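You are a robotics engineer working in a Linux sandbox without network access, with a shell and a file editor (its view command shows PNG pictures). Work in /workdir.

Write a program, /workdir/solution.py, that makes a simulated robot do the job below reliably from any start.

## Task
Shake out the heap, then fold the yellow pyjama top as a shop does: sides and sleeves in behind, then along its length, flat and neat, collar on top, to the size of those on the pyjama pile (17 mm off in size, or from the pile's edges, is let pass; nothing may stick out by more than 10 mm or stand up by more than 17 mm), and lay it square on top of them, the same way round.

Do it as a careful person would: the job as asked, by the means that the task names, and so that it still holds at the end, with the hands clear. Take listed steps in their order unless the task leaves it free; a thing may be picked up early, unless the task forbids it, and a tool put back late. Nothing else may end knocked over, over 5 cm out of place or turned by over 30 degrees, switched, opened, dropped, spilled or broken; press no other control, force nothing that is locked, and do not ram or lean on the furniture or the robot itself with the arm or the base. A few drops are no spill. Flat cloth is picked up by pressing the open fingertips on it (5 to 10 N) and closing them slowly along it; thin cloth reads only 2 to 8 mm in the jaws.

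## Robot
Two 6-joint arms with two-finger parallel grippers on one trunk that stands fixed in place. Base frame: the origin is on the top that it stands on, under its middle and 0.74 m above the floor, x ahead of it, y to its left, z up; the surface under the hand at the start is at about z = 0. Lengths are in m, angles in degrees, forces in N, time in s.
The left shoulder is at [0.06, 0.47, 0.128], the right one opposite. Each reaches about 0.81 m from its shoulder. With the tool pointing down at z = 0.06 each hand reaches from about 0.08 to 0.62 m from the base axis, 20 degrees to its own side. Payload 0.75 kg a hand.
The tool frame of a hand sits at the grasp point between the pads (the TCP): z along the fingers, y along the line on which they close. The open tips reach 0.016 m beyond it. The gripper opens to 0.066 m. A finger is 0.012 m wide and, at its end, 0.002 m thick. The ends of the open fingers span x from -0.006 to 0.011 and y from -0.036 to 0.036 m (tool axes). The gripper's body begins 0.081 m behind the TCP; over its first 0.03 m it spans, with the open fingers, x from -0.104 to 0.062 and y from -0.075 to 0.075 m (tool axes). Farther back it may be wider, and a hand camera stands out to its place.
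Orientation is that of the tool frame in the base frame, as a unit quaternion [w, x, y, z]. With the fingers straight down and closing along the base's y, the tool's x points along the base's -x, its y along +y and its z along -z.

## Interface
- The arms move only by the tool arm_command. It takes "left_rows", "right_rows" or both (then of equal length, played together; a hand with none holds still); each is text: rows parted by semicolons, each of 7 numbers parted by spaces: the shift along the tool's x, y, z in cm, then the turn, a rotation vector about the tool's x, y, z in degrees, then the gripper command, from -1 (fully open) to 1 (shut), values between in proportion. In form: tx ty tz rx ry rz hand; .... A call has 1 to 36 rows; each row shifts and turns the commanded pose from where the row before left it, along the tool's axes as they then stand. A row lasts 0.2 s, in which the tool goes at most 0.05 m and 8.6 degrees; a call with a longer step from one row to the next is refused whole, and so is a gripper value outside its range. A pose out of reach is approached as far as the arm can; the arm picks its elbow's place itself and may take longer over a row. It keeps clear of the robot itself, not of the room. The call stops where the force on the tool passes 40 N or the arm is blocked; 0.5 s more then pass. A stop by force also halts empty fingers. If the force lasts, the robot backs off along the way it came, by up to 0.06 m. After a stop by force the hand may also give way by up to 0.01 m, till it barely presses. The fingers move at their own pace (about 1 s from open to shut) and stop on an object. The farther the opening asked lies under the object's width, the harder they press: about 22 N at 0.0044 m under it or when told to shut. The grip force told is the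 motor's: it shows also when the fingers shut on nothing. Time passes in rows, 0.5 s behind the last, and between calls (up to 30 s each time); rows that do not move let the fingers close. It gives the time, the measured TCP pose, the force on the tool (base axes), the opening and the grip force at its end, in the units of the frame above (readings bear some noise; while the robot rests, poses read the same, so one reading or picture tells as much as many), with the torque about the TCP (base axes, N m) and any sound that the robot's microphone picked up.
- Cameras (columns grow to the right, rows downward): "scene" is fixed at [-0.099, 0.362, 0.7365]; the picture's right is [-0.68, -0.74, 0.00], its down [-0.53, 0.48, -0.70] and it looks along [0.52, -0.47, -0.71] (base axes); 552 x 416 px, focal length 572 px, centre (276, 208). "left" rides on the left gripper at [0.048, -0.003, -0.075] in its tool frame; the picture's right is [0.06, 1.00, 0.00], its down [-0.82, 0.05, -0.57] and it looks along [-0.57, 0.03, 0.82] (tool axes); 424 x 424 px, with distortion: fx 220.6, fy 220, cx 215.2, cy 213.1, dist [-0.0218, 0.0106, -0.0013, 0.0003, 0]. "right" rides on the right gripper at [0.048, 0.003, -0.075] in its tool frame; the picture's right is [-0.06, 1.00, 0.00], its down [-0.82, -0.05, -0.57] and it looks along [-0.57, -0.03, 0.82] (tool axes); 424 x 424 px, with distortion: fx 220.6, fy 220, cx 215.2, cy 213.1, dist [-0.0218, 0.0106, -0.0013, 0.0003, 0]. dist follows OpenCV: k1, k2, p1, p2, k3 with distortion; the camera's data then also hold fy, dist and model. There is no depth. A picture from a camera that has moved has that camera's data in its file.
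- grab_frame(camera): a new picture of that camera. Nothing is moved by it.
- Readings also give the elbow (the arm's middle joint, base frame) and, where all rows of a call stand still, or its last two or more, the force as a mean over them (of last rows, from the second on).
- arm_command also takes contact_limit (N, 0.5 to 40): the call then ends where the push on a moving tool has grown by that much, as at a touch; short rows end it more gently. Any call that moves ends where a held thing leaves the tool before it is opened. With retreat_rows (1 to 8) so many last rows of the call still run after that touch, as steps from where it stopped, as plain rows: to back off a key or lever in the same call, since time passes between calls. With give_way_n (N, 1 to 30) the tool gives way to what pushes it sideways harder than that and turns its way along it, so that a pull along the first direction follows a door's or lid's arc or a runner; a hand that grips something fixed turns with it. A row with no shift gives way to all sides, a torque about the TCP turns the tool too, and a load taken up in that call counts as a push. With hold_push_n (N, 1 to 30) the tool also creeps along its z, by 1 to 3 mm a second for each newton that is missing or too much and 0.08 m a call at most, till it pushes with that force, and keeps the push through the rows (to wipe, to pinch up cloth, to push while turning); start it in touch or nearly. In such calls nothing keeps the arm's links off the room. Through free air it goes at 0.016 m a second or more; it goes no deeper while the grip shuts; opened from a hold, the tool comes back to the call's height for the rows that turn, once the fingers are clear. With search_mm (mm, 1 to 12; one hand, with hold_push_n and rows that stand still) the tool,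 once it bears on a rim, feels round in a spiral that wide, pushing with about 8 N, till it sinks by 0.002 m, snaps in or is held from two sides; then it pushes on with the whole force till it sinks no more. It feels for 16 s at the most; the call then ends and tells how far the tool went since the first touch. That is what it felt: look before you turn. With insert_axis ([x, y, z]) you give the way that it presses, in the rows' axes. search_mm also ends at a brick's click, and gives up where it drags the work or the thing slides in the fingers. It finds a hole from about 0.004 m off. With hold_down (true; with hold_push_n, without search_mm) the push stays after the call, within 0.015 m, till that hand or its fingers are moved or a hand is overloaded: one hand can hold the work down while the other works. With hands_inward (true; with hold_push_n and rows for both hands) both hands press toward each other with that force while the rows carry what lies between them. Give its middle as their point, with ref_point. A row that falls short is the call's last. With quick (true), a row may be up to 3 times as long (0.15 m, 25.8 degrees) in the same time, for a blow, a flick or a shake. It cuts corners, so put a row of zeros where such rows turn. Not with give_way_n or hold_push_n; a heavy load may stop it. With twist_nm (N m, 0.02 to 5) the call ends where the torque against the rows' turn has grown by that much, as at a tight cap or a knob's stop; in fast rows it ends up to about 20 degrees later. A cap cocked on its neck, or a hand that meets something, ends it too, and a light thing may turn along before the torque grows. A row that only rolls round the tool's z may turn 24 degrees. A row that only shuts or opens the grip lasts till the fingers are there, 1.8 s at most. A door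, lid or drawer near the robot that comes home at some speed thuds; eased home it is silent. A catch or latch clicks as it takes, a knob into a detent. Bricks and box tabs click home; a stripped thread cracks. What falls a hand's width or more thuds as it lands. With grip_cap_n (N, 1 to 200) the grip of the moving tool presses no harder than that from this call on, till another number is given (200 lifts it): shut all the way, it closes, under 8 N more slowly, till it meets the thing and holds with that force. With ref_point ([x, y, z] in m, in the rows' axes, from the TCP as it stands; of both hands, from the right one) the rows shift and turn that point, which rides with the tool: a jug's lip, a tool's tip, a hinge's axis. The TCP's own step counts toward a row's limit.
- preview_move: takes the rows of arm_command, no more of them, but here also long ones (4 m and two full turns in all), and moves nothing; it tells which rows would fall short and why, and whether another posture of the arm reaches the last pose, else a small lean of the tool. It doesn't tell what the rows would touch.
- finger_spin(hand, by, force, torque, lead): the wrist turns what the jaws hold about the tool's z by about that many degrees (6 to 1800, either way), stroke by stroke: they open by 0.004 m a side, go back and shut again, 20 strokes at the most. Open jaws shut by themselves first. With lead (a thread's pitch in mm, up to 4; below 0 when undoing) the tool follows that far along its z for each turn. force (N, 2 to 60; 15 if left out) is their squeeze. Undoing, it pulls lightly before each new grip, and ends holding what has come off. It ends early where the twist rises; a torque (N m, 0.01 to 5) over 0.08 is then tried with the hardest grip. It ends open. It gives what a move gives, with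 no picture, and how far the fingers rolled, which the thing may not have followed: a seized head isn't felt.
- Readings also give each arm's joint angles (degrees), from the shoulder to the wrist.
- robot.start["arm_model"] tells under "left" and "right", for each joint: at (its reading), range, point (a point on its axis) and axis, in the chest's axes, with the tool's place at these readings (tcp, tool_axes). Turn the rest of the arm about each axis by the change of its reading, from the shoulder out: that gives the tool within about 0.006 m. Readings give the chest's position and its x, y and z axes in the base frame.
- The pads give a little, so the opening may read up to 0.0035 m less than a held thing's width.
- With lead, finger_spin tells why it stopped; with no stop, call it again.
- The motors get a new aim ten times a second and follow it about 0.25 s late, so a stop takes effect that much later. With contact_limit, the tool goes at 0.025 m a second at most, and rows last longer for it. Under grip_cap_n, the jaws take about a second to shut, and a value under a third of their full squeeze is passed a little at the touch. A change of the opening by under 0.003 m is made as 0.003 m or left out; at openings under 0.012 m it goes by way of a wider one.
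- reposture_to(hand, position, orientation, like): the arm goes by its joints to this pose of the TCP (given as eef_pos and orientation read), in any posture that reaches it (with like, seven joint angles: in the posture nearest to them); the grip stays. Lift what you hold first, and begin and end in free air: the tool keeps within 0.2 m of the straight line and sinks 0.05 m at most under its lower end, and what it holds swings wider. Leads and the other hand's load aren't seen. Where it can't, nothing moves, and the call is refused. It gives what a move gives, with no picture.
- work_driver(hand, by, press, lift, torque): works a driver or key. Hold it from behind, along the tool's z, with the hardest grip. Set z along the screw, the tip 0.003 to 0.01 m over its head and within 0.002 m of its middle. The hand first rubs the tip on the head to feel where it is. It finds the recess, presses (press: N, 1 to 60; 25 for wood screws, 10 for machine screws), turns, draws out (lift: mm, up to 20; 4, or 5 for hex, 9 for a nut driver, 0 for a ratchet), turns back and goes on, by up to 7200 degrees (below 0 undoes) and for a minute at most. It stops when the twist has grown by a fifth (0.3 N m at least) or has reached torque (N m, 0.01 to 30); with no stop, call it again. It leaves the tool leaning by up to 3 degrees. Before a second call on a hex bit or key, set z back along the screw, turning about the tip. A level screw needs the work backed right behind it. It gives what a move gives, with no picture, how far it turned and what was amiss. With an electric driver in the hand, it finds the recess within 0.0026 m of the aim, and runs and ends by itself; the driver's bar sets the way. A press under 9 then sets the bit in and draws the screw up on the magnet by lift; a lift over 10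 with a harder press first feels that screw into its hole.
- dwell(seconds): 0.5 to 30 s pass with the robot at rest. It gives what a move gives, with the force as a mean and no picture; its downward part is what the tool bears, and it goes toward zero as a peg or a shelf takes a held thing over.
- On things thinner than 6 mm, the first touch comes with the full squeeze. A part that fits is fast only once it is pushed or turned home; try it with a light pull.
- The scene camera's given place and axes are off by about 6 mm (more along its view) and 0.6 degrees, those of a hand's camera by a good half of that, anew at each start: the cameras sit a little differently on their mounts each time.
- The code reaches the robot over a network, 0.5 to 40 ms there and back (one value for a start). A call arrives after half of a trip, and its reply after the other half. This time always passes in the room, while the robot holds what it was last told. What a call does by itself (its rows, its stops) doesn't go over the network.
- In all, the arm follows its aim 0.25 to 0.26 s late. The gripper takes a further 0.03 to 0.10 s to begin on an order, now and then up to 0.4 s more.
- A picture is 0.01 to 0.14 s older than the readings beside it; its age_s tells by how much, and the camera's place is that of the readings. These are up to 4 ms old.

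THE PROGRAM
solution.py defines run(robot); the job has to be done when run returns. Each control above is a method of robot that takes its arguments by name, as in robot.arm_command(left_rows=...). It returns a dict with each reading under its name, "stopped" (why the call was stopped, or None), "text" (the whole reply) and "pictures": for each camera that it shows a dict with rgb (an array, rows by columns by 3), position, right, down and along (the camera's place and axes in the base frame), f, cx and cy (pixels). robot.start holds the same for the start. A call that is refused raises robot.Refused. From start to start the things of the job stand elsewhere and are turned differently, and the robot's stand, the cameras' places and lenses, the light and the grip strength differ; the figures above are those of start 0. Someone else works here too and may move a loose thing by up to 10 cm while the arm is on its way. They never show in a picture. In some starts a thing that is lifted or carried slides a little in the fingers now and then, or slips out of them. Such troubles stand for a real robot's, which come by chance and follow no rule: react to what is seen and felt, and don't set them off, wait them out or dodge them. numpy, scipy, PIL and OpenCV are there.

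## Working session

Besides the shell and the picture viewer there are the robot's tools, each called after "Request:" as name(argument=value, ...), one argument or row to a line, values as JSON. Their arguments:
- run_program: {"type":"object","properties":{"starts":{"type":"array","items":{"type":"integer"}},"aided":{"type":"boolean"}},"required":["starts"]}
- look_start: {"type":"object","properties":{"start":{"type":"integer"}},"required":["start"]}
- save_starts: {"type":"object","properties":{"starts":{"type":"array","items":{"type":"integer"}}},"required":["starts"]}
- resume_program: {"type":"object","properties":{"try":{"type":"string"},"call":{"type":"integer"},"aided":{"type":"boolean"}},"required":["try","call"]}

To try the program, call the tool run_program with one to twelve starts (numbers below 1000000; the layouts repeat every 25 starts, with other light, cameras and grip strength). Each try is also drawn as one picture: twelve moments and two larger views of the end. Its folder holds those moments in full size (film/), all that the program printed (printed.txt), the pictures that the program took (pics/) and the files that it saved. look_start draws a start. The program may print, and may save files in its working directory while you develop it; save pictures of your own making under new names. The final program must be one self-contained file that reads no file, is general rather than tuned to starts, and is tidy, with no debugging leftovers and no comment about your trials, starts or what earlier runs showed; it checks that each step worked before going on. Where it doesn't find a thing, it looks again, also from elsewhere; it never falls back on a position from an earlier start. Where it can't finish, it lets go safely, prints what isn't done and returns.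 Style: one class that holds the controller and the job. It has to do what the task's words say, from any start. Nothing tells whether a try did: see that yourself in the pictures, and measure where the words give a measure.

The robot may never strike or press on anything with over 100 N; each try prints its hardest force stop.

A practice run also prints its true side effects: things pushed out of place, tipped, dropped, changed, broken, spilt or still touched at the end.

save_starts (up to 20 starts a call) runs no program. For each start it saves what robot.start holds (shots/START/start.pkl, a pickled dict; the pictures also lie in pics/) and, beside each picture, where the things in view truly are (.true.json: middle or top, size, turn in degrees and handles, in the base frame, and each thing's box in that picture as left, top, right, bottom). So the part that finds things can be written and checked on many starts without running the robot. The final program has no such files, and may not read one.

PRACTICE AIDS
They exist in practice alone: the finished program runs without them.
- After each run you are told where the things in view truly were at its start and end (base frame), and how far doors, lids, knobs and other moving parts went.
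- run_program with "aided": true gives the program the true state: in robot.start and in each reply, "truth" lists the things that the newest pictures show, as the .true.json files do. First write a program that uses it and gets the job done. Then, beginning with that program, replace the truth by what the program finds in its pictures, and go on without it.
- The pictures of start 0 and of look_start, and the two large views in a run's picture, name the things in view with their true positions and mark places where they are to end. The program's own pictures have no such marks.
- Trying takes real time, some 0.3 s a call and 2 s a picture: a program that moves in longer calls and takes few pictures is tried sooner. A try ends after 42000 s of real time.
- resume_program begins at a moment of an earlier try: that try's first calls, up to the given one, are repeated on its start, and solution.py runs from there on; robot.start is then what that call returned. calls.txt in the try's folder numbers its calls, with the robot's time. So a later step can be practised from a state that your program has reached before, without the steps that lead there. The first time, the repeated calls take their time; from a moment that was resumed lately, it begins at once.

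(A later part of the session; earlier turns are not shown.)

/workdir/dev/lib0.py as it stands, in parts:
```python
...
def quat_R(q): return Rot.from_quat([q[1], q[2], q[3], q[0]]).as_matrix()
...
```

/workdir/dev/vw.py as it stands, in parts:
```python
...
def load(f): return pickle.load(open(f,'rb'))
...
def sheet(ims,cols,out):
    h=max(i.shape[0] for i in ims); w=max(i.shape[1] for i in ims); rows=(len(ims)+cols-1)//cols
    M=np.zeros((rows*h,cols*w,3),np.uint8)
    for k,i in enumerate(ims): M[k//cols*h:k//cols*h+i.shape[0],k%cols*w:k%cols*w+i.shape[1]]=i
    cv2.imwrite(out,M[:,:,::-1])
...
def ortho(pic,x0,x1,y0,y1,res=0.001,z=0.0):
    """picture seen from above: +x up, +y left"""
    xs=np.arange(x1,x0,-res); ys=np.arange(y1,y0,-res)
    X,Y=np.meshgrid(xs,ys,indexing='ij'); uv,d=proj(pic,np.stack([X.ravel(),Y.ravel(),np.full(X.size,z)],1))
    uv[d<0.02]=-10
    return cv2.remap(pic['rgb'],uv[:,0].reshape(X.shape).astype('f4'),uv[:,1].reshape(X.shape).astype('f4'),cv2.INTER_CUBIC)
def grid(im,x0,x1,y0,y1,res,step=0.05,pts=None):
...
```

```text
start 10: the program ran to its end; ended at 17 s after 19 calls; force stops 0; side effects: none; picture: runs/008_start10/film.png
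truly, at the start (base frame, m): yellow pyjama top middle [0.288, 0.057, 0.032], its own corners (two of the hem, then the upper outer ends) [[0.209, 0.053, 0.001], [0.281, 0.062, 0.001], [0.337, -0.041, 0.001], [0.233, 0.134, 0.001]], the middle of its top edge [0.372, 0.035, 0.005], 20% lying open; folded pyjama top middle [0.398, -0.376, 0.031], turned -75.0 degrees; folded pyjama top middle [0.407, -0.364, 0.01], turned -77.0 degrees
truly, at the end (base frame, m): yellow pyjama top middle [0.215, -0.013, 0.018], its own corners (two of the hem, then the upper outer ends) [[0.212, 0.125, 0.002], [0.256, -0.137, 0.001], [0.238, -0.235, 0.008], [0.168, 0.196, 0.01]], the middle of its top edge [0.279, 0.003, 0.002], 30% lying open; folded pyjama top middle [0.398, -0.376, 0.031], turned -75.0 degrees
1] er=[-3.2, -2.5, 0.1] F=[4.3, 0.2, 24.1] gap=0.0044 | r p=[0.349, -0.0243, 0.0223] e=[-1.0, 8.7, 22.3] er=[2.1, -0.7, 0.1] F=[-1.9, 1.1, 14.7] gap=0.0031 None
[8.9] up | l p=[0.3271, 0.2691, 0.4784] e=[-2.9, 4.1, -1.6] er=[-0.2, -0.5, -0.0] F=[-2.5, -0.8, -4.2] gap=0.0042 | r p=[0.3353, -0.21, 0.4723] e=[5.3, -5.0, -7.7] er=[-0.4, 1.5, 0.0] F=[-0.6, 1.1, -2.8] gap=0.0029 None
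[11.1] shaken | l p=[0.3306, 0.2699, 0.4593] e=[0.6, 4.9, -0.7] er=[-0.4, -0.3, 0.2] F=[-2.4, -1.3, -4.1] gap=0.0042 | r p=[0.3244, -0.2089, 0.461] e=[-5.6, -3.9, 1.0] er=[0.4, 0.1, -0.1] F=[-3.2, 1.8, -4.3] gap=0.0029 None
STOP stopped in row 6 (left hand): the arm was blocked (upper arm on something outside); the commanded pose is now the measured one
[12.8] laid | l p=[0.1883, 0.2825, 0.4217] e=[0.0, 0.0, 0.0] er=[0.0, 0.0, 0.0] F=[0.4, 2.0, -1.9] gap=0.0042 | r p=[0.1808, -0.187, 0.4206] e=[0.0, 0.0, 0.0] er=[0.0, 0.0, 0.0] F=[-1.9, -0.4, -3.8] gap=0.0029 stopped in row 6 (left hand): the arm was blocked (upper arm on something outside); the commanded pose is now the measured one



                                                                                                                                                                                                                                                                                                                                                                                                                                                                                                                                                                                                                                                                                                                                                                                                                                                                                                                                                                                                                                                                                                                                                                                                                                                                                                                                                                                                                                                        
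10 away 0.47 real 537

start 11: the program ran to its end; ended at 25 s after 19 calls; force stops 0; side effects: none; picture: runs/008_start11/film.png
truly, at the start (base frame, m): yellow pyjama top middle [0.282, 0.039, 0.032], its own corners (two of the hem, then the upper outer ends) [[0.361, 0.044, 0.001], [0.289, 0.035, 0.001], [0.233, 0.137, 0.001], [0.337, -0.038, 0.001]], the middle of its top edge [0.198, 0.061, 0.005], 20% lying open; folded pyjama top middle [0.462, -0.45, 0.031], turned -87.0 degrees; folded pyjama top middle [0.473, -0.445, 0.01], turned -90.0 degrees
truly, at the end (base frame, m): yellow pyjama top middle [0.231, 0.085, 0.013], its own corners (two of the hem, then the upper outer ends) [[0.309, -0.039, 0.002], [0.271, 0.218, 0.001], [0.173, 0.295, 0.007], [0.228, -0.136, 0.012]], the middle of its top edge [0.133, 0.067, 0.002], 45% lying open
[-3.4, -2.3, -0.1] F=[2.9, -2.8, 22.7] gap=0.0064 | r p=[0.3427, -0.036, 0.0162] e=[-0.0, 8.1, 21.7] er=[2.0, -0.6, -0.1] F=[-1.9, 0.0, 18.1] gap=0.0076 None
[16.9] up | l p=[0.3278, 0.2572, 0.4799] e=[-2.2, 2.2, -0.1] er=[0.0, -0.2, -0.3] F=[-2.4, -0.7, -3.6] gap=0.0038 | r p=[0.3327, -0.1946, 0.4749] e=[2.7, 0.4, -5.1] er=[-0.3, 0.6, 0.2] F=[-1.6, 0.8, -2.6] gap=0.0039 None
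[19.1] shaken | l p=[0.3263, 0.2584, 0.464] e=[-3.7, 3.4, 4.0] er=[-0.1, -0.0, -0.1] F=[-3.7, -1.8, -5.0] gap=0.0036 | r p=[0.3286, -0.1997, 0.463] e=[-1.4, -4.7, 3.0] er=[0.3, -0.1, -0.1] F=[-2.8, 0.7, -4.0] gap=0.0039 None
STOP stopped in row 5 (left hand): the arm was blocked (upper arm on something outside); the commanded pose is now the measured one
[20.8] laid | l p=[0.2084, 0.2717, 0.4257] e=[0.0, 0.0, 0.0] er=[0.0, 0.0, 0.0] F=[-1.0, 1.1, -2.5] gap=0.0036 | r p=[0.1972, -0.1788, 0.426] e=[0.0, 0.0, 0.0] er=[0.0, 0.0, 0.0] F=[-1.0, -1.7, -3.1] gap=0.0039 stopped in row 5 (left hand): the arm was blocked (upper arm on something outside); the commanded pose is now the measured one



                                                                                                                                                                                                                                                                                                                                                                                                                                                                                                                                                                                                                                                                                                                                                                                                                                                                                                                                                                                                                                                                                                                                                                                                                                                                                                                                                                                                                                                        
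11 away 0.45 real 855
```

```bash
cd /workdir/runs
python3 ../dev/vw.py 4 0.95 008_start{0,6,9}/s*{scene_shaken,left_laid,right_laid,scene_laid}.pkl; grep -h probe 008_start{3,8}/printed.txt | sed 's/er=[^F]*//g; s/gap=0.06[0-9]*//g' | cut -c1-190
```

```text
[4.2] probe | l p=[0.2518, 0.2683, 0.0428] e=[1.8, -1.7, 6.8] F=[1.1, -0.7, 2.0]  | r p=[0.1631, -0.1494, 0.0384] e=[3.1, 0.6, 2.4] F=[0.2, 0.2, 1.3]  None
[5.1] probe 0.0 | l p=[0.2523, 0.2681, 0.0215] e=[2.3, -1.9, 5.5] F=[-0.4, -0.3, 1.7]  | r p=[0.163, -0.1498, 0.0187] e=[3.0, 0.2, 2.7] F=[-2.6, -2.9, 13.5]  None
[6.0] probe -0.007 | l p=[0.2521, 0.2679, 0.0164] e=[2.1, -2.1, 7.4] F=[-2.5, 1.9, 17.9]  | r p=[0.1627, -0.1495, 0.0185] e=[2.7, 0.5, 9.5] F=[-3.4, -11.8, 32.6]  None
[7.0] probe -0.014 | l p=[0.2521, 0.2679, 0.0165] e=[0.0, 0.0, 0.0] F=[-0.1, 0.5, 4.5]  | r p=[0.163, -0.1494, 0.0188] e=[0.0, 0.0, 0.0] F=[0.1, -3.0, 7.5]  stopped in row 2 (right hand): th
[8.0] probe -0.021 | l p=[0.253, 0.2675, 0.0165] e=[0.0, 0.0, 0.0] F=[-1.7, 1.3, -0.1]  | r p=[0.1633, -0.1488, 0.0186] e=[0.0, 0.0, 0.0] F=[-0.7, -3.1, 8.4]  stopped in row 2 (left hand): t
[9.0] probe -0.028 | l p=[0.2534, 0.2673, 0.0167] e=[0.0, 0.0, 0.0] F=[-0.8, 0.1, 2.5]  | r p=[0.1634, -0.1487, 0.0187] e=[0.0, 0.0, 0.0] F=[0.1, -3.0, 8.7]  stopped in row 2 (left hand): th
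[14.8] probe | l p=[0.5803, 0.1978, 0.041] e=[0.3, -2.2, 5.0] F=[1.3, -0.7, 1.4]  | r p=[0.5786, -0.1005, 0.0377] e=[-1.4, -0.5, 1.7] F=[1.0, 0.5, 1.6]  None
[15.8] probe 0.0 | l p=[0.5809, 0.1975, 0.0205] e=[0.9, -2.5, 4.5] F=[1.1, 0.1, 1.3]  | r p=[0.579, -0.1004, 0.0208] e=[-1.0, -0.4, 4.8] F=[-2.0, -1.5, 5.3]  None
[16.7] probe -0.007 | l p=[0.5811, 0.1977, 0.0201] e=[1.1, -2.3, 11.1] F=[-6.2, 1.9, 17.4]  | r p=[0.5796, -0.0994, 0.0206] e=[-0.4, 0.6, 11.6] F=[-4.8, -4.1, 13.6]  None
[17.6] probe -0.014 | l p=[0.5816, 0.1975, 0.0202] e=[1.6, -2.5, 18.2] F=[-11.5, 4.6, 19.6]  | r p=[0.5812, -0.0982, 0.0205] e=[1.2, 1.8, 18.5] F=[-6.4, -5.8, 15.2]  None
[18.6] probe -0.021 | l p=[0.5822, 0.1972, 0.0202] e=[2.2, -2.8, 25.2] F=[-15.3, 7.6, 27.6]  | r p=[0.5823, -0.0975, 0.0202] e=[2.3, 2.5, 25.2] F=[-9.0, -8.5, 20.4]  None
[19.5] probe -0.028 | l p=[0.5838, 0.1966, 0.0198] e=[3.8, -3.4, 31.8] F=[-19.3, 8.7, 32.8]  | r p=[0.5834, -0.0966, 0.0201] e=[3.4, 3.4, 32.1] F=[-10.8, -8.9, 23.9]  None
[3.4] probe | l p=[0.2532, 0.2655, 0.0421] e=[3.2, -4.5, 6.1] F=[-0.4, -1.2, 1.5]  | r p=[0.1591, -0.1483, 0.0446] e=[-0.9, 1.7, 8.6] F=[0.9, 0.1, 1.3]  None
[4.3] probe 0.0 | l p=[0.253, 0.2663, 0.0215] e=[3.0, -3.7, 5.5] F=[0.5, -0.6, 2.5]  | r p=[0.1602, -0.1471, 0.024] e=[0.2, 2.9, 8.0] F=[0.1, -0.1, 1.3]  None
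[5.2] probe -0.007 | l p=[0.2533, 0.2659, 0.0166] e=[3.3, -4.1, 7.6] F=[-2.1, 3.4, 17.7]  | r p=[0.1607, -0.1467, 0.0189] e=[0.7, 3.3, 9.9] F=[-3.8, -4.6, 19.7]  None
[6.4] probe -0.014 | l p=[0.2534, 0.2657, 0.0166] e=[0.0, 0.0, 0.0] F=[-1.2, 1.9, 9.4]  | r p=[0.161, -0.1465, 0.0191] e=[0.0, 0.0, 0.0] F=[-1.1, -1.9, 9.9]  stopped in row 2 (left hand): th
[7.4] probe -0.021 | l p=[0.2534, 0.2656, 0.0167] e=[0.0, 0.0, 0.0] F=[0.0, 0.6, 0.0]  | r p=[0.1611, -0.1465, 0.0193] e=[0.0, 0.0, 0.0] F=[-0.3, -1.7, 8.9]  stopped in row 2 (left hand): th
[8.8] probe -0.028 | l p=[0.2537, 0.265, 0.0169] e=[0.0, 0.0, 0.0] F=[0.4, 0.8, 6.6]  | r p=[0.1615, -0.146, 0.0195] e=[0.0, 0.0, 0.0] F=[0.1, 1.0, 2.1]  stopped in row 2 (left hand): the fo
[14.4] probe | l p=[0.5799, 0.2025, 0.0429] e=[-0.1, 2.5, 6.9] F=[1.1, -0.2, 1.0]  | r p=[0.5786, -0.0961, 0.0402] e=[-1.4, 3.9, 4.2] F=[1.5, 1.3, 0.8]  None
[15.3] probe 0.0 | l p=[0.5803, 0.2024, 0.0236] e=[0.3, 2.4, 7.6] F=[0.5, -0.7, 2.0]  | r p=[0.578, -0.0963, 0.0208] e=[-2.0, 3.7, 4.8] F=[-0.5, -0.3, 3.5]  None
[16.2] probe -0.007 | l p=[0.5804, 0.2023, 0.0182] e=[0.4, 2.3, 9.2] F=[-2.2, 2.1, 13.7]  | r p=[0.5796, -0.0952, 0.0205] e=[-0.4, 4.8, 11.5] F=[-3.1, -3.6, 7.7]  None
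[17.1] probe -0.014 | l p=[0.5812, 0.2014, 0.0181] e=[1.2, 1.4, 16.1] F=[-7.1, 5.6, 18.6]  | r p=[0.581, -0.0943, 0.0202] e=[1.0, 5.7, 18.2] F=[-4.6, -3.0, 11.9]  None
[18.0] probe -0.021 | l p=[0.5821, 0.2009, 0.0181] e=[2.1, 0.9, 23.1] F=[-9.2, 6.2, 21.9]  | r p=[0.5828, -0.0931, 0.0202] e=[2.8, 6.9, 25.2] F=[-7.8, -4.6, 16.7]  None
[18.9] probe -0.028 | l p=[0.5839, 0.1997, 0.0184] e=[3.9, -0.3, 30.4] F=[-10.7, 6.9, 21.6]  | r p=[0.5839, -0.0922, 0.0202] e=[3.9, 7.8, 32.2] F=[-9.5, -5.4, 22.8]  None
```

View /workdir/pics/v.png

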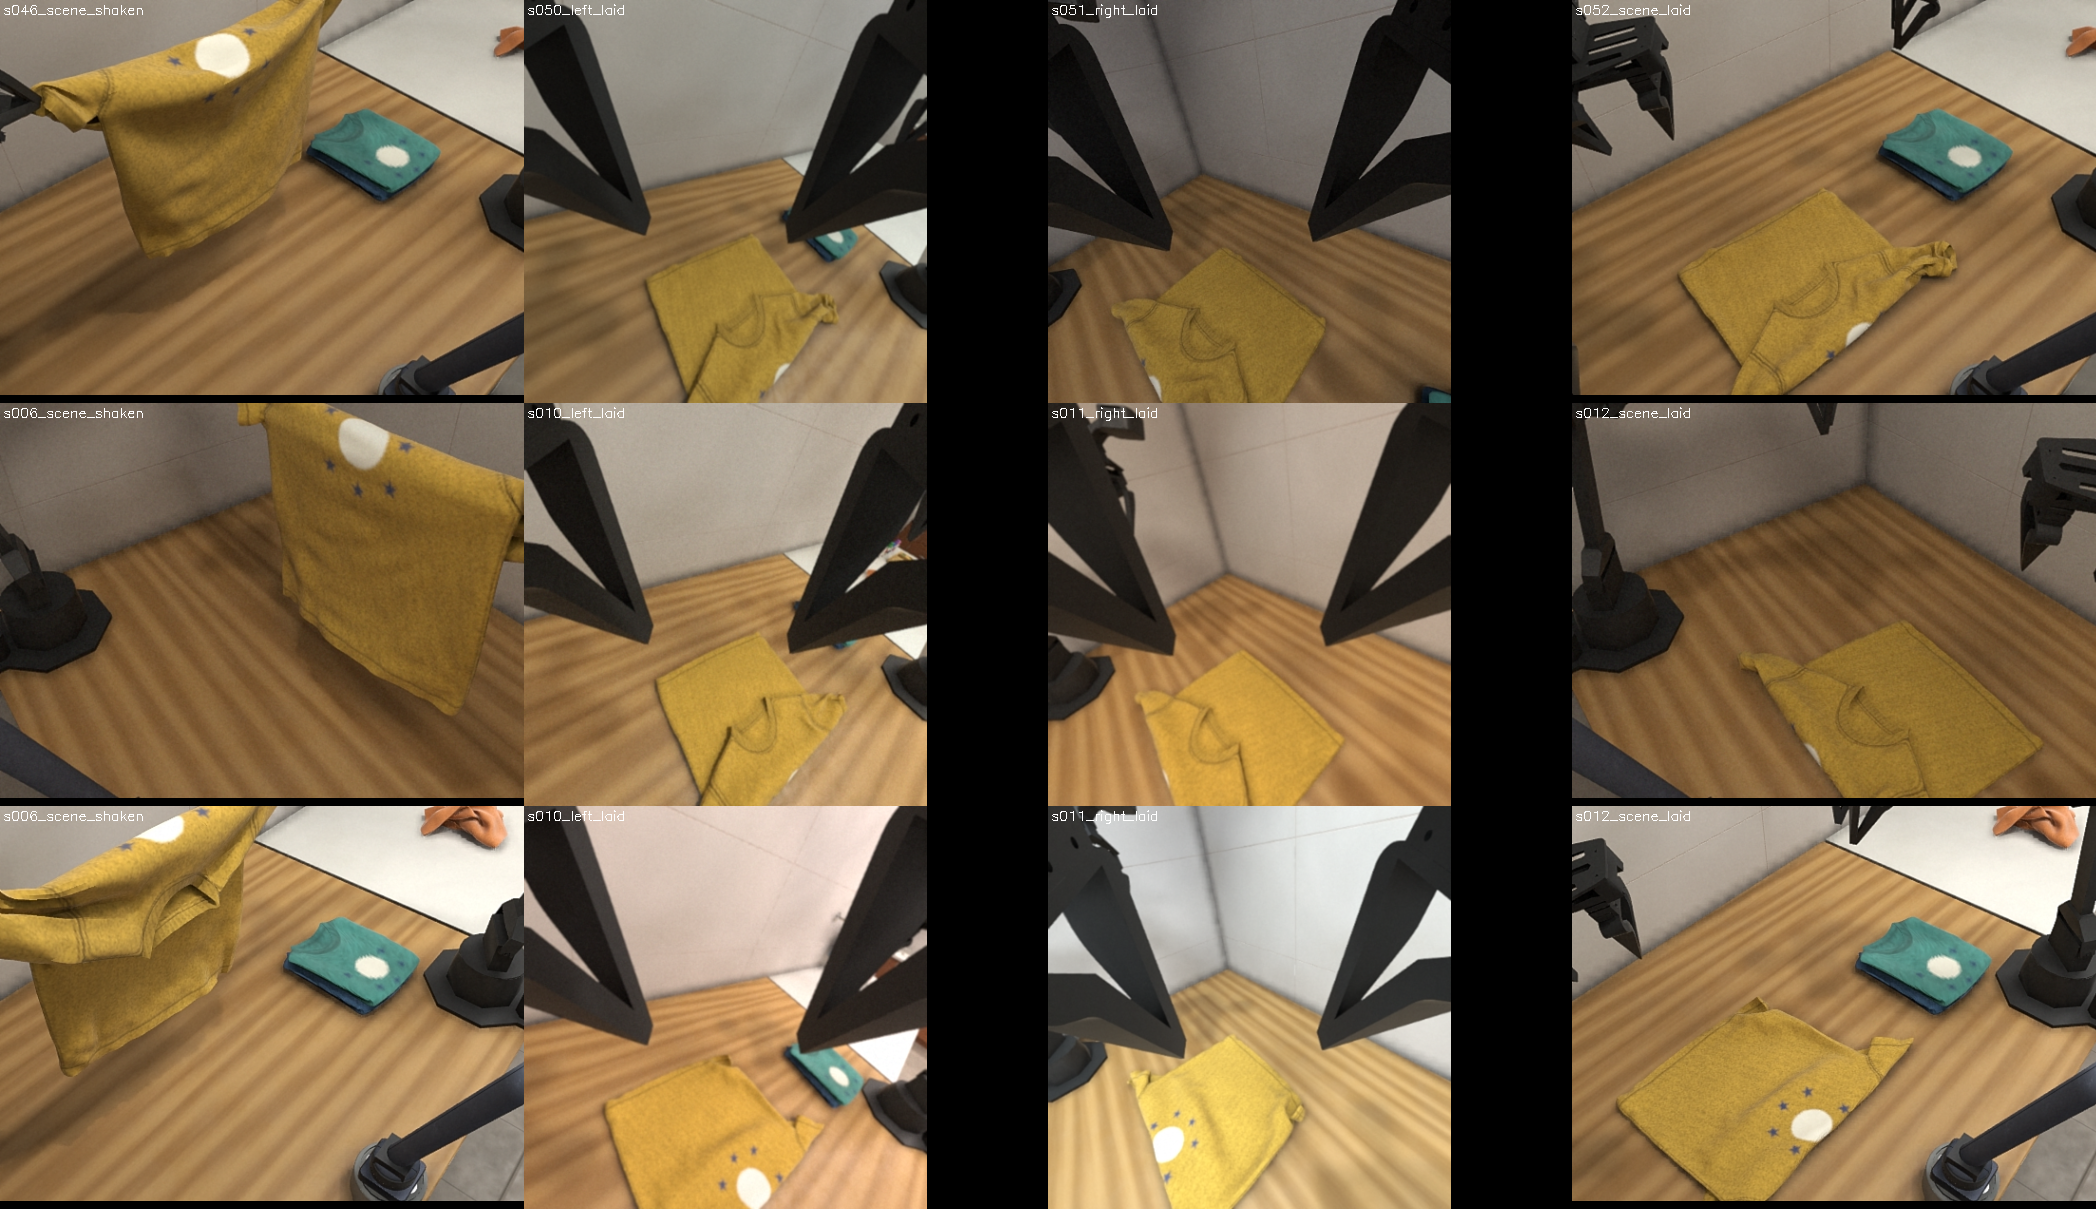

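```bash
cd /workdir/runs; python3 - <<'EOF'
import sys; sys.path.insert(0,'/workdir/dev')
from vw import *
B=(0.12,0.56,-0.25,0.32); r=0.0007
ims=[]
pts=[[0.486, 0.182, 0.005], [0.467, -0.124, 0.002], [0.224, -0.185, 0.018], [0.203, 0.26, 0.016],[0.32, 0.043, 0.006]]
for f in ['008_start0/s052_scene_laid.pkl','008_start0/s051_right_laid.pkl']:
    ims.append(grid(ortho(load(f)['pic'],*B,r,0.004),*B,r,pts=pts))
sheet(ims,2,'/workdir/pics/v.png')
EOF
```

```text
(no output)
```

View /workdir/pics/v.png

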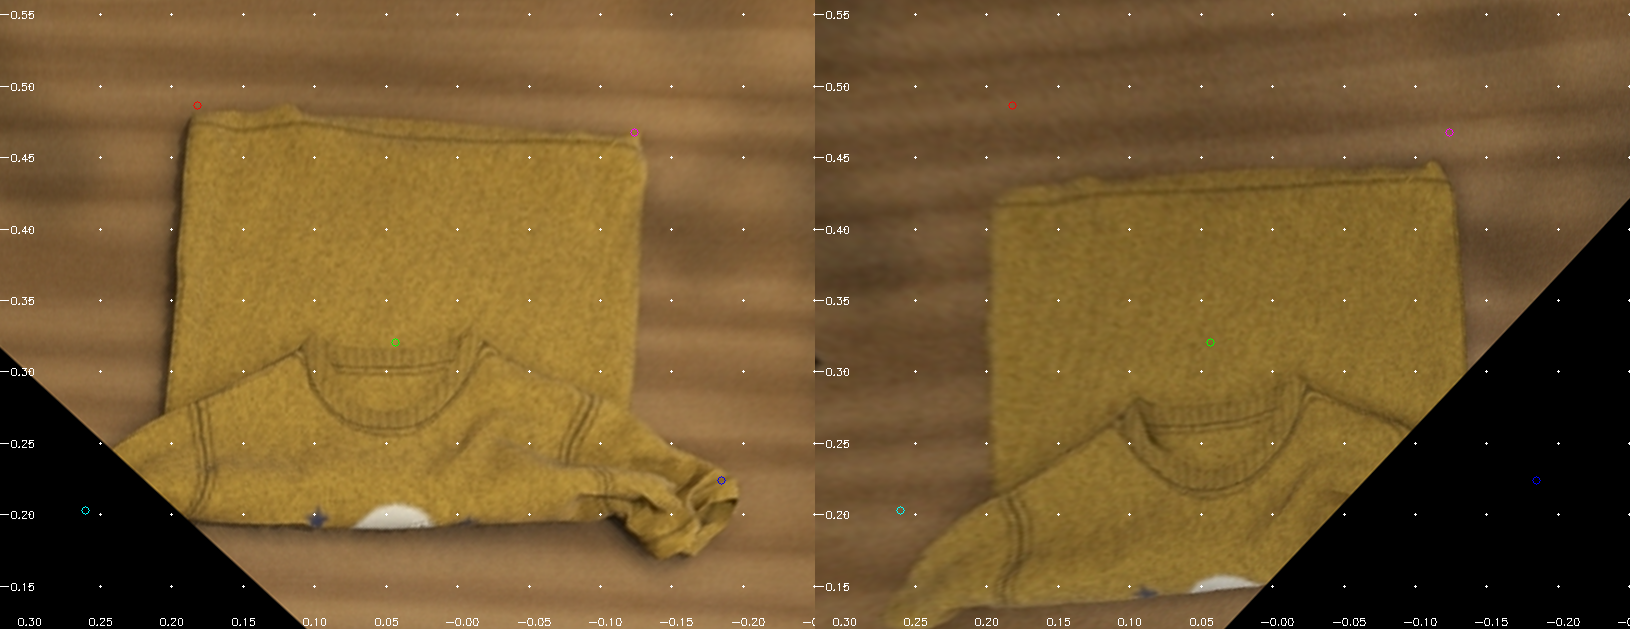

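```bash
cd /workdir/runs; python3 ../dev/vw.py 6 0.7 $(ls 008_start1/s*_left_cal.pkl | head -6) $(ls 008_start1/s*_right_cal.pkl | head -6) $(ls 008_start0/s*_right_cal.pkl | head -6)
```

```text
(no output)
```

View /workdir/pics/v.png

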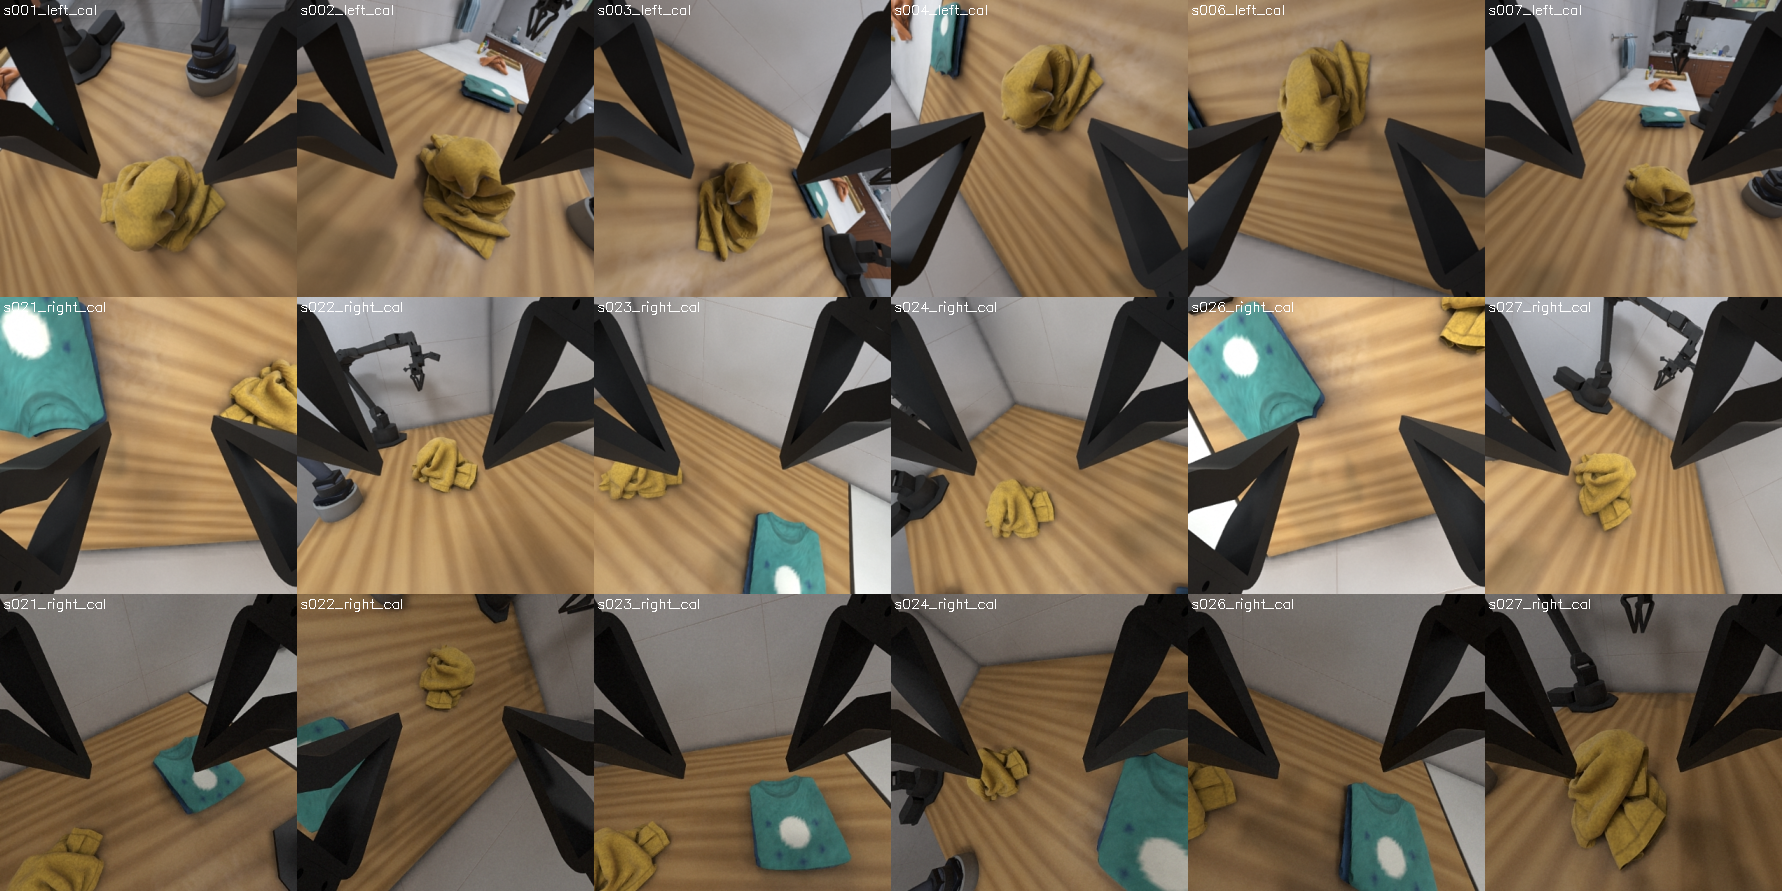

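```bash
cd /workdir/runs; python3 - <<'EOF'
import sys; sys.path.insert(0,'/workdir/dev')
from vw import *
B=(-0.08,0.80,-0.64,0.66); r=0.002
ims=[]
for s in (0,7,17,21,1,3):
    im=ortho(load(f'/workdir/shots/{s}/start.pkl')['pictures']['scene'],*B,r)
    im=np.clip((im.astype(float)-110)*1.5+120,0,255).astype('u1')
    ims.append(grid(im,*B,r,0.1))
sheet(ims,3,'/workdir/pics/v.png')
EOF
```

```text
(no output)
```

View /workdir/pics/v.png

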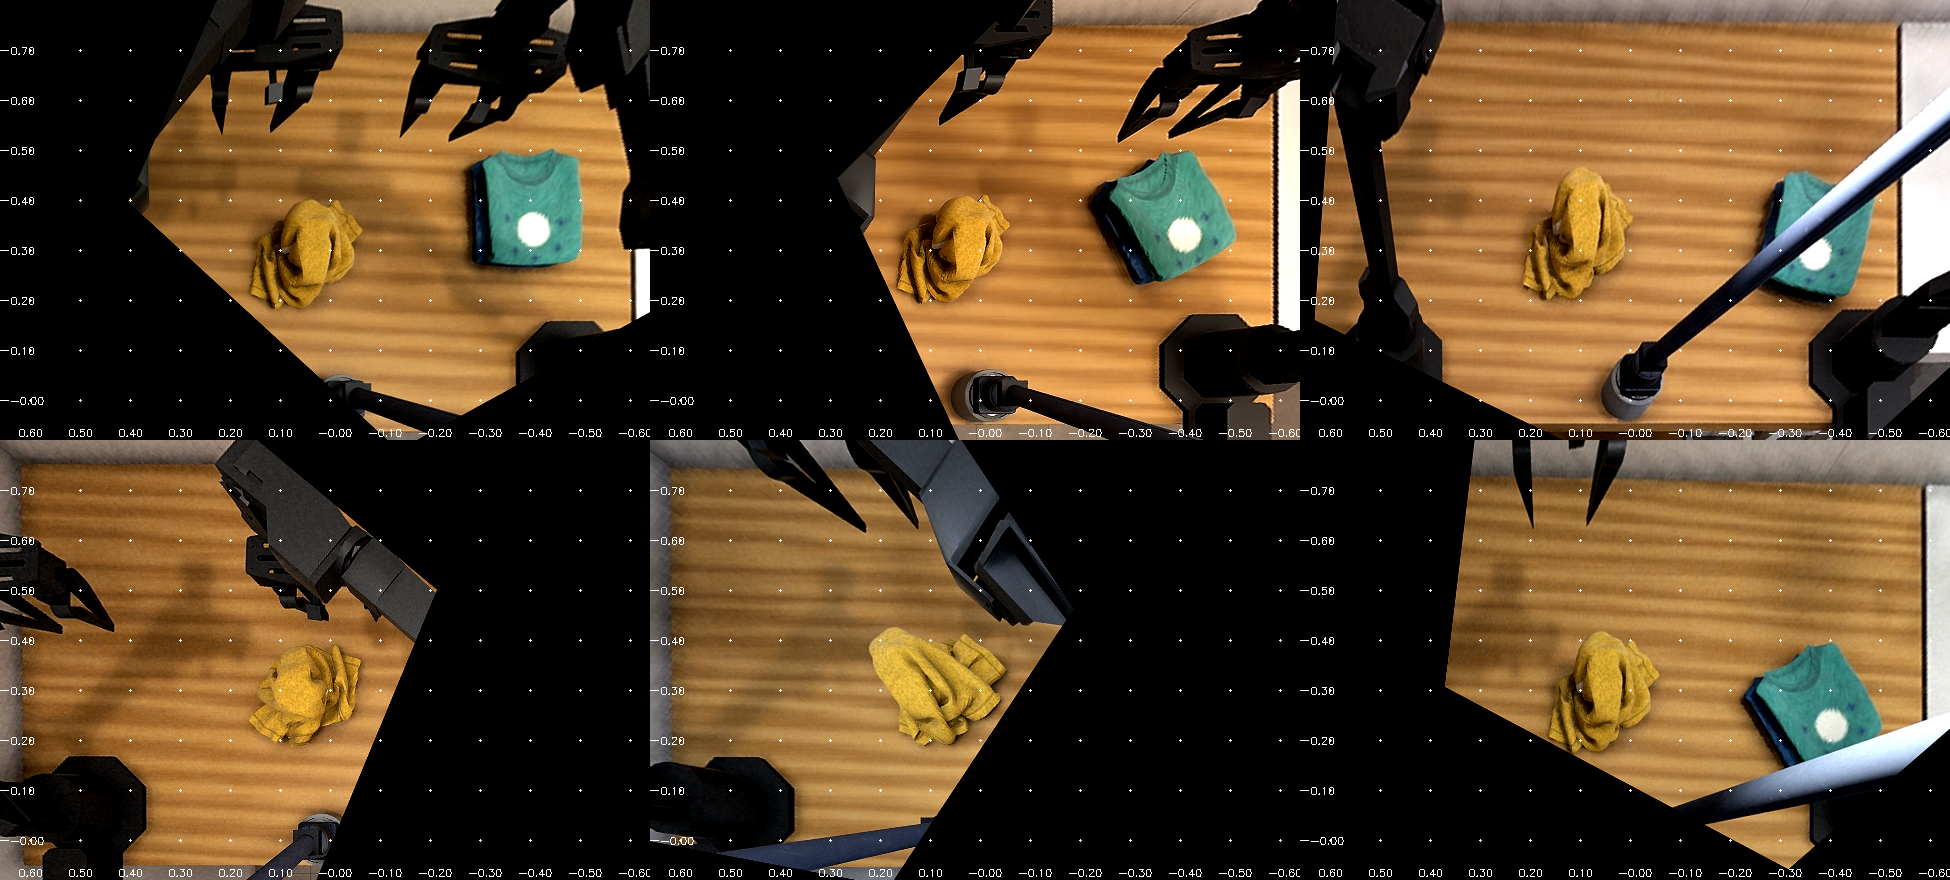

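```bash
cd /workdir/dev && cat > ba.py <<'EOF'
import sys, glob; sys.path.insert(0,'/workdir/dev')
from vw import *
exec(open('/workdir/dev/lib0.py').read())
from scipy.optimize import least_squares
from scipy.sparse import lil_matrix
def undist(pic,uv):
    K=np.array([[pic['f'],0,pic['cx']],[0,pic.get('fy',pic['f']),pic['cy']],[0,0,1]])
    n=cv2.undistortPoints(np.asarray(uv,'f8').reshape(-1,1,2),K,np.asarray(pic.get('dist',np.zeros(5)),'f8')).reshape(-1,2)
    return np.c_[n,np.ones(len(n))]
def Rc(pic):
    M=np.stack([pic['right'],pic['down'],pic['along']],1); U,_,V=np.linalg.svd(M); return U@V
s=sys.argv[1]
D=[load(f) for f in sorted(glob.glob(f'/workdir/runs/008_start{s}/s*_cal.pkl'))]
sc=[d for d in D if d['cam']=='scene']; D=[d for d in D if d['cam']!='scene']+sc[-1:]
sift=cv2.SIFT_create(contrastThreshold=0.012); F=[]
for d in D:
    im=d['pic']['rgb']; g=cv2.cvtColor(im,cv2.COLOR_RGB2GRAY)
    dark=(cv2.GaussianBlur(im.max(2),(0,0),2)<0.42*np.median(im.max(2))).astype('u1')
    if d['cam']!='scene':
        cv2.fillPoly(dark,[np.array([(150,162),(0,195),(0,424),(65,424),(155,190)]),np.array([(290,155),(424,195),(424,424),(360,424),(285,190)])],1)
    k,de=sift.detectAndCompute(g,255*(1-cv2.dilate(dark,np.ones((7,7)))))
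    de=np.sqrt(de/(de.sum(1,keepdims=True)+1e-9))
    F.append((undist(d['pic'],[q.pt for q in k]),de))
print([len(f[0]) for f in F])
bf=cv2.BFMatcher(); M=[]
for i in range(len(D)):
  for j in range(i):
    m=[(a.queryIdx,a.trainIdx) for a,b in bf.knnMatch(F[i][1],F[j][1],k=2) if a.distance<0.78*b.distance]
    if len(m)<5: continue
    m=np.array(m); a=F[i][0][m[:,0]]; b=F[j][0][m[:,1]]
    da=a@Rc(D[i]['pic']).T; db=b@Rc(D[j]['pic']).T; t=D[i]['pic']['position']-D[j]['pic']['position']
    da/=np.linalg.norm(da,axis=1)[:,None]; db/=np.linalg.norm(db,axis=1)[:,None]
    n=np.cross(t,db); e=np.abs((da*n).sum(1))/np.linalg.norm(n,axis=1)
    ok=e<0.15
    if ok.sum()>=6: M.append((i,j,a[ok],b[ok]))
print(len(M),sum(len(m[2]) for m in M))
pickle.dump((D,M),open(f'/tmp/M{s}.pkl','wb'))
cnt=np.zeros(len(D),int)
for i,j,a,b in M: cnt[i]+=len(a); cnt[j]+=len(a)
print(cnt)
EOF
for s in 0 1 2 5; do python3 ba.py $s; done
```

```text
[352, 403, 364, 465, 315, 422, 490, 335, 503, 446, 420, 562, 449, 580, 264, 438, 580, 469, 511, 413, 413, 432, 259, 390, 361, 362, 609, 545, 659, 662, 513, 457, 505]
377 8771
[787 716 699 911 715 770 979 658 508 534 788 652 718 866 616 516 534 307
 460 232 441 207 182 231 239  81 520 436 536 602 553 126 422]
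[473, 421, 299, 334, 286, 383, 282, 467, 385, 386, 249, 250, 567, 398, 365, 276, 298, 268, 302, 265, 325, 257, 270, 246, 214, 562, 365, 256, 199, 282, 233, 285, 517]
340 8333
[418 659 489 812 558 747 733 268 699 459 806 774 315 398 774 749 353 461
 371 591 178 520 197 485 237 404 510 528 154 356 352 604 707]
[513, 571, 409, 568, 589, 319, 691, 632, 499, 532, 403, 561, 442, 468, 470, 561, 570, 725, 681, 505, 595, 561, 737, 633, 377, 536, 655, 463, 656, 482, 575, 505, 444]
413 11412
[1220  718  580  992  952  444 1183 1118  675  684  566 1203  615  695
  632 1050  370  455  467  746  580  672  701  761  260  521  576  562
  360  750  523  722  471]
[399, 306, 515, 412, 444, 388, 364, 321, 225, 455, 393, 362, 262, 406, 385, 432, 479, 413, 295, 476, 406, 307, 427, 465, 159, 385, 447, 610, 200, 477, 300, 690, 393]
342 10433
[1071  260  720 1081 1258 1284 1362 1103  760  570  861  619  374 1014
  642  953  619  314  419  400  590  435  533  407  165  456  534  378
  223  290  255  473  443]
```

```bash
cd /workdir/dev && cat > ba2.py <<'EOF'
import sys, glob; sys.path.insert(0,'/workdir/dev')
from vw import *
exec(open('/workdir/dev/lib0.py').read())
from scipy.optimize import least_squares
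from scipy.sparse import lil_matrix
def Rc(pic):
    M=np.stack([pic['right'],pic['down'],pic['along']],1); U,_,V=np.linalg.svd(M); return U@V
s=sys.argv[1]
D,M=pickle.load(open(f'/tmp/M{s}.pkl','rb')); n=len(D)
I=np.concatenate([[m[0]]*len(m[2]) for m in M]); J=np.concatenate([[m[1]]*len(m[2]) for m in M]); a=np.vstack([m[2] for m in M]); b=np.vstack([m[3] for m in M])
a/=np.linalg.norm(a,axis=1)[:,None]; b/=np.linalg.norm(b,axis=1)[:,None]
R0=np.array([Rc(d['pic']) for d in D]); P0=np.array([d['pic']['position'] for d in D])
def epi(x):
    x=x.reshape(n,6); R=Rot.from_rotvec(x[:,:3]).as_matrix()@R0; P=P0+x[:,3:]
    da=np.einsum('nij,nj->ni',R[I],a); db=np.einsum('nij,nj->ni',R[J],b); t=P[I]-P[J]
    n1=np.cross(t,db); n2=np.cross(t,da)
    return (da*n1).sum(1)/np.sqrt((n1*n1).sum(1)+(n2*n2).sum(1))
sig=np.tile([0.06]*3+[0.006]*3,n); sig[-6:]=[0.008]*3+[0.006]*3
x=np.zeros(6*n)
for sc in [0.05]*3+[0.02]*3+[0.01]*3+[0.005]*4+[0.003]*6:
    e=epi(x); w=1/(1+(e/sc)**2)**2/sc**2*0.3
    Jm=np.zeros((len(e),6*n))
    for k in range(6*n):
        y=x.copy(); y[k]+=1e-6; Jm[:,k]=(epi(y)-e)/1e-6
    H=Jm.T@(Jm*w[:,None])+np.diag(1/sig**2); x-=np.linalg.solve(H,Jm.T@(w*e)+x/sig**2)
e=epi(x); print('inl',np.mean(abs(e)<0.005),'med',np.median(abs(e))*220)
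X=x.reshape(n,6); sd=np.sqrt(np.diag(np.linalg.inv(H))).reshape(n,6)
np.set_printoptions(precision=1,suppress=True,linewidth=200)
out=[]
for d,xx,ss in zip(D,X,sd):
    h=d['cam']
    if h=='scene': print('scene',np.degrees(xx[:3]),xx[3:]*1000); continue
    Rt=quat_R(d['read'][h+'_orientation']); q=np.array(d['read'][h+'_joint angles'])[[0,1,3,4,5,6]]
    out.append((h,q,Rt,np.array(d['read'][h+'_eef_pos']),xx,ss,d['pic']['position']))
    if len(sys.argv)>2: print(h[0],q,'tool',np.degrees(Rt.T@xx[:3]),'dp',xx[3:]*1000,'sd',np.degrees(ss[:3]).max().round(1))
pickle.dump(out,open(f'/tmp/E{s}.pkl','wb'))
EOF
python3 ba2.py 0 v; for s in 1 2 5; do python3 ba2.py $s; done
```

```text
inl 0.6536312849162011 med 0.49559232370152984
l [ 35.8 -21.  101.2  25.3  91.3   6.4] tool [ 0.9 -0.  -1.8] dp [ 0.2 -1.2  1.5] sd 0.3
l [ 22.  -31.5 100.7  35.6  96.4  38.4] tool [ 0.8  0.1 -1.8] dp [ 1.6 -1.4  1.4] sd 0.3
l [ 11.4  -2.3 103.9  44.5  89.  -37.7] tool [ 0.4 -0.1 -2. ] dp [-0.1 -0.4  0.2] sd 0.3
l [ 47.  -15.9 111.3   0.5  64.8 -62.3] tool [ 0.5 -0.5 -2.1] dp [-0.1  1.5 -2.4] sd 0.3
l [  7.4   3.7  81.6  34.6 118.1  -6.8] tool [ 0.5 -0.2 -1.8] dp [ 0.3 -0.4 -0.5] sd 0.3
l [ 75.1 -21.8  84.3 -29.2  98.3 -53.6] tool [ 0.3 -0.7 -2.2] dp [-0.7  4.4  0. ] sd 0.4
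l [ 22.8 -28.2  86.1  15.5 106.9 -66.5] tool [ 0.2 -0.4 -1.8] dp [-2.   4.2 -1.7] sd 0.3
l [33.2 -4.4 93.4 41.3 87.6 54.1] tool [ 0.8  0.2 -1.7] dp [ 2.7 -2.9  0.9] sd 0.4
l [ 69.2  17.9  48.2  -3.5 110.3  14.3] tool [ 1.4 -0.3 -1.9] dp [-0.7 -1.7 -0.2] sd 0.4
l [ -0.6  -8.2 123.5  53.7  80.  -18.3] tool [ 0.2 -0.  -2. ] dp [ 1.9 -1.7  0.2] sd 0.4
l [ 33.3 -25.2 124.8  44.7  70.4  27.9] tool [ 0.7  0.3 -1.9] dp [ 2.2 -2.6  3.2] sd 0.3
l [ 50.   11.5  63.    6.6  98.2 -57.9] tool [ 0.3 -0.6 -1.9] dp [-0.4  1.7 -0.2] sd 0.4
l [ 11.8   4.4 102.8  50.9  86.  -12. ] tool [ 0.4 -0.  -2.1] dp [ 2.1 -1.2  0.8] sd 0.3
l [  9.1 -23.3  91.9  33.4 110.3 -73. ] tool [ 0.3 -0.1 -1.9] dp [-1.4  2.7 -0.4] sd 0.4
l [ 32.2 -36.1 115.9  19.5  83.  -12.8] tool [ 1.  -0.2 -2. ] dp [ 0.  -0.2  0.2] sd 0.3
l [ 53.3  25.5  37.9   2.7 121.1 -55.9] tool [ 0.3 -0.6 -1.8] dp [-0.2  2.3 -1.1] sd 0.4
r [ 52.  -13.9  76.2   2.7 107.   69. ] tool [-1.6 -4.7  4.7] dp [ 1.2 -1.  -0.5] sd 0.4
r [ 11.5   8.5  59.7  55.3 114.7  44.8] tool [ 1.8 -3.1  4.9] dp [-0.1  1.2 -3.5] sd 0.5
r [ 39.8 -35.3 101.7   1.4  92.8  32.6] tool [ 1.2 -4.3  3.9] dp [ 5.5 -2.5  4.7] sd 0.4
r [ 13.6  17.3  61.3  37.7 121.3 -15.9] tool [ 3.6 -0.1  4.7] dp [ 1.  -0.  -3.2] sd 0.5
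r [ 63.4   5.3  77.6 -18.4 106.4  38.5] tool [ 0.7 -5.8  4.4] dp [-1.4  0.9 -0.1] sd 0.4
r [ 45.8  25.7  63.9  22.9  84.2 -65. ] tool [0.4 1.1 0.9] dp [1.1 1.5 0.7] sd 0.8
r [ 24.9  28.6  57.8  12.7 114.   -1.6] tool [ 3.7 -2.   3.7] dp [ 1.8  1.6 -5.6] sd 0.4
r [ 37.6  39.1  43.7  48.5 111.6  20.4] tool [ 2.  -0.3  3.6] dp [-1.4 -0.4 -6.1] sd 0.6
r [ 20.3   7.   72.4  18.8 106.9  48.7] tool [ 0.8 -5.4  3.6] dp [-3.5  0.5 -5.1] sd 0.5
r [  2.2  14.2  89.8  48.2  99.9 -77.9] tool [0.8 3.2 0.6] dp [ 1.3 -1.4 -0.4] sd 1.6
r [ 84.3 -17.7  92.1 -31.  108.4  38.5] tool [ 0.2 -5.8  5.1] dp [0.2 1.8 5.6] sd 0.4
r [ 84.2  26.7  45.4 -24.3 111.7 -17.5] tool [ 4.6 -3.2  4.8] dp [-9.7 -2.7  1.4] sd 0.4
r [ 83.3   2.9  99.2 -42.9 103.2 -32.4] tool [ 6.1 -1.7  5. ] dp [-6.4  3.9  6.4] sd 0.4
r [-14.6 -45.4 110.6  51.5 106.1  12.5] tool [ 3.3 -2.   6.1] dp [ 4.8 -3.3  0.3] sd 0.3
r [ 59.9  -5.4  72.3  -1.3 116.5  56.2] tool [-0.5 -5.1  5.3] dp [-0.9  1.7 -1.7] sd 0.4
r [ 70.5  26.3  57.9  -9.9  90.3 -36.8] tool [ 2.9 -1.9  2. ] dp [-2.1 -1.2  6. ] sd 0.8
scene [-0.  -0.2  0.2] [ 3.  -3.7 -0.9]
inl 0.6907476299051962 med 0.3595612648739886
scene [ 0.2  0.2 -0.1] [-1.5  1.1  2.2]
inl 0.6423939712583245 med 0.544933454198849
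scene [-0.2 -0.   0.6] [1.2 1.3 0.2]
inl 0.7269241828812422 med 0.32666642185288064
scene [-0.1  0.1  0. ] [-0.8 -1.3 -0.2]
```

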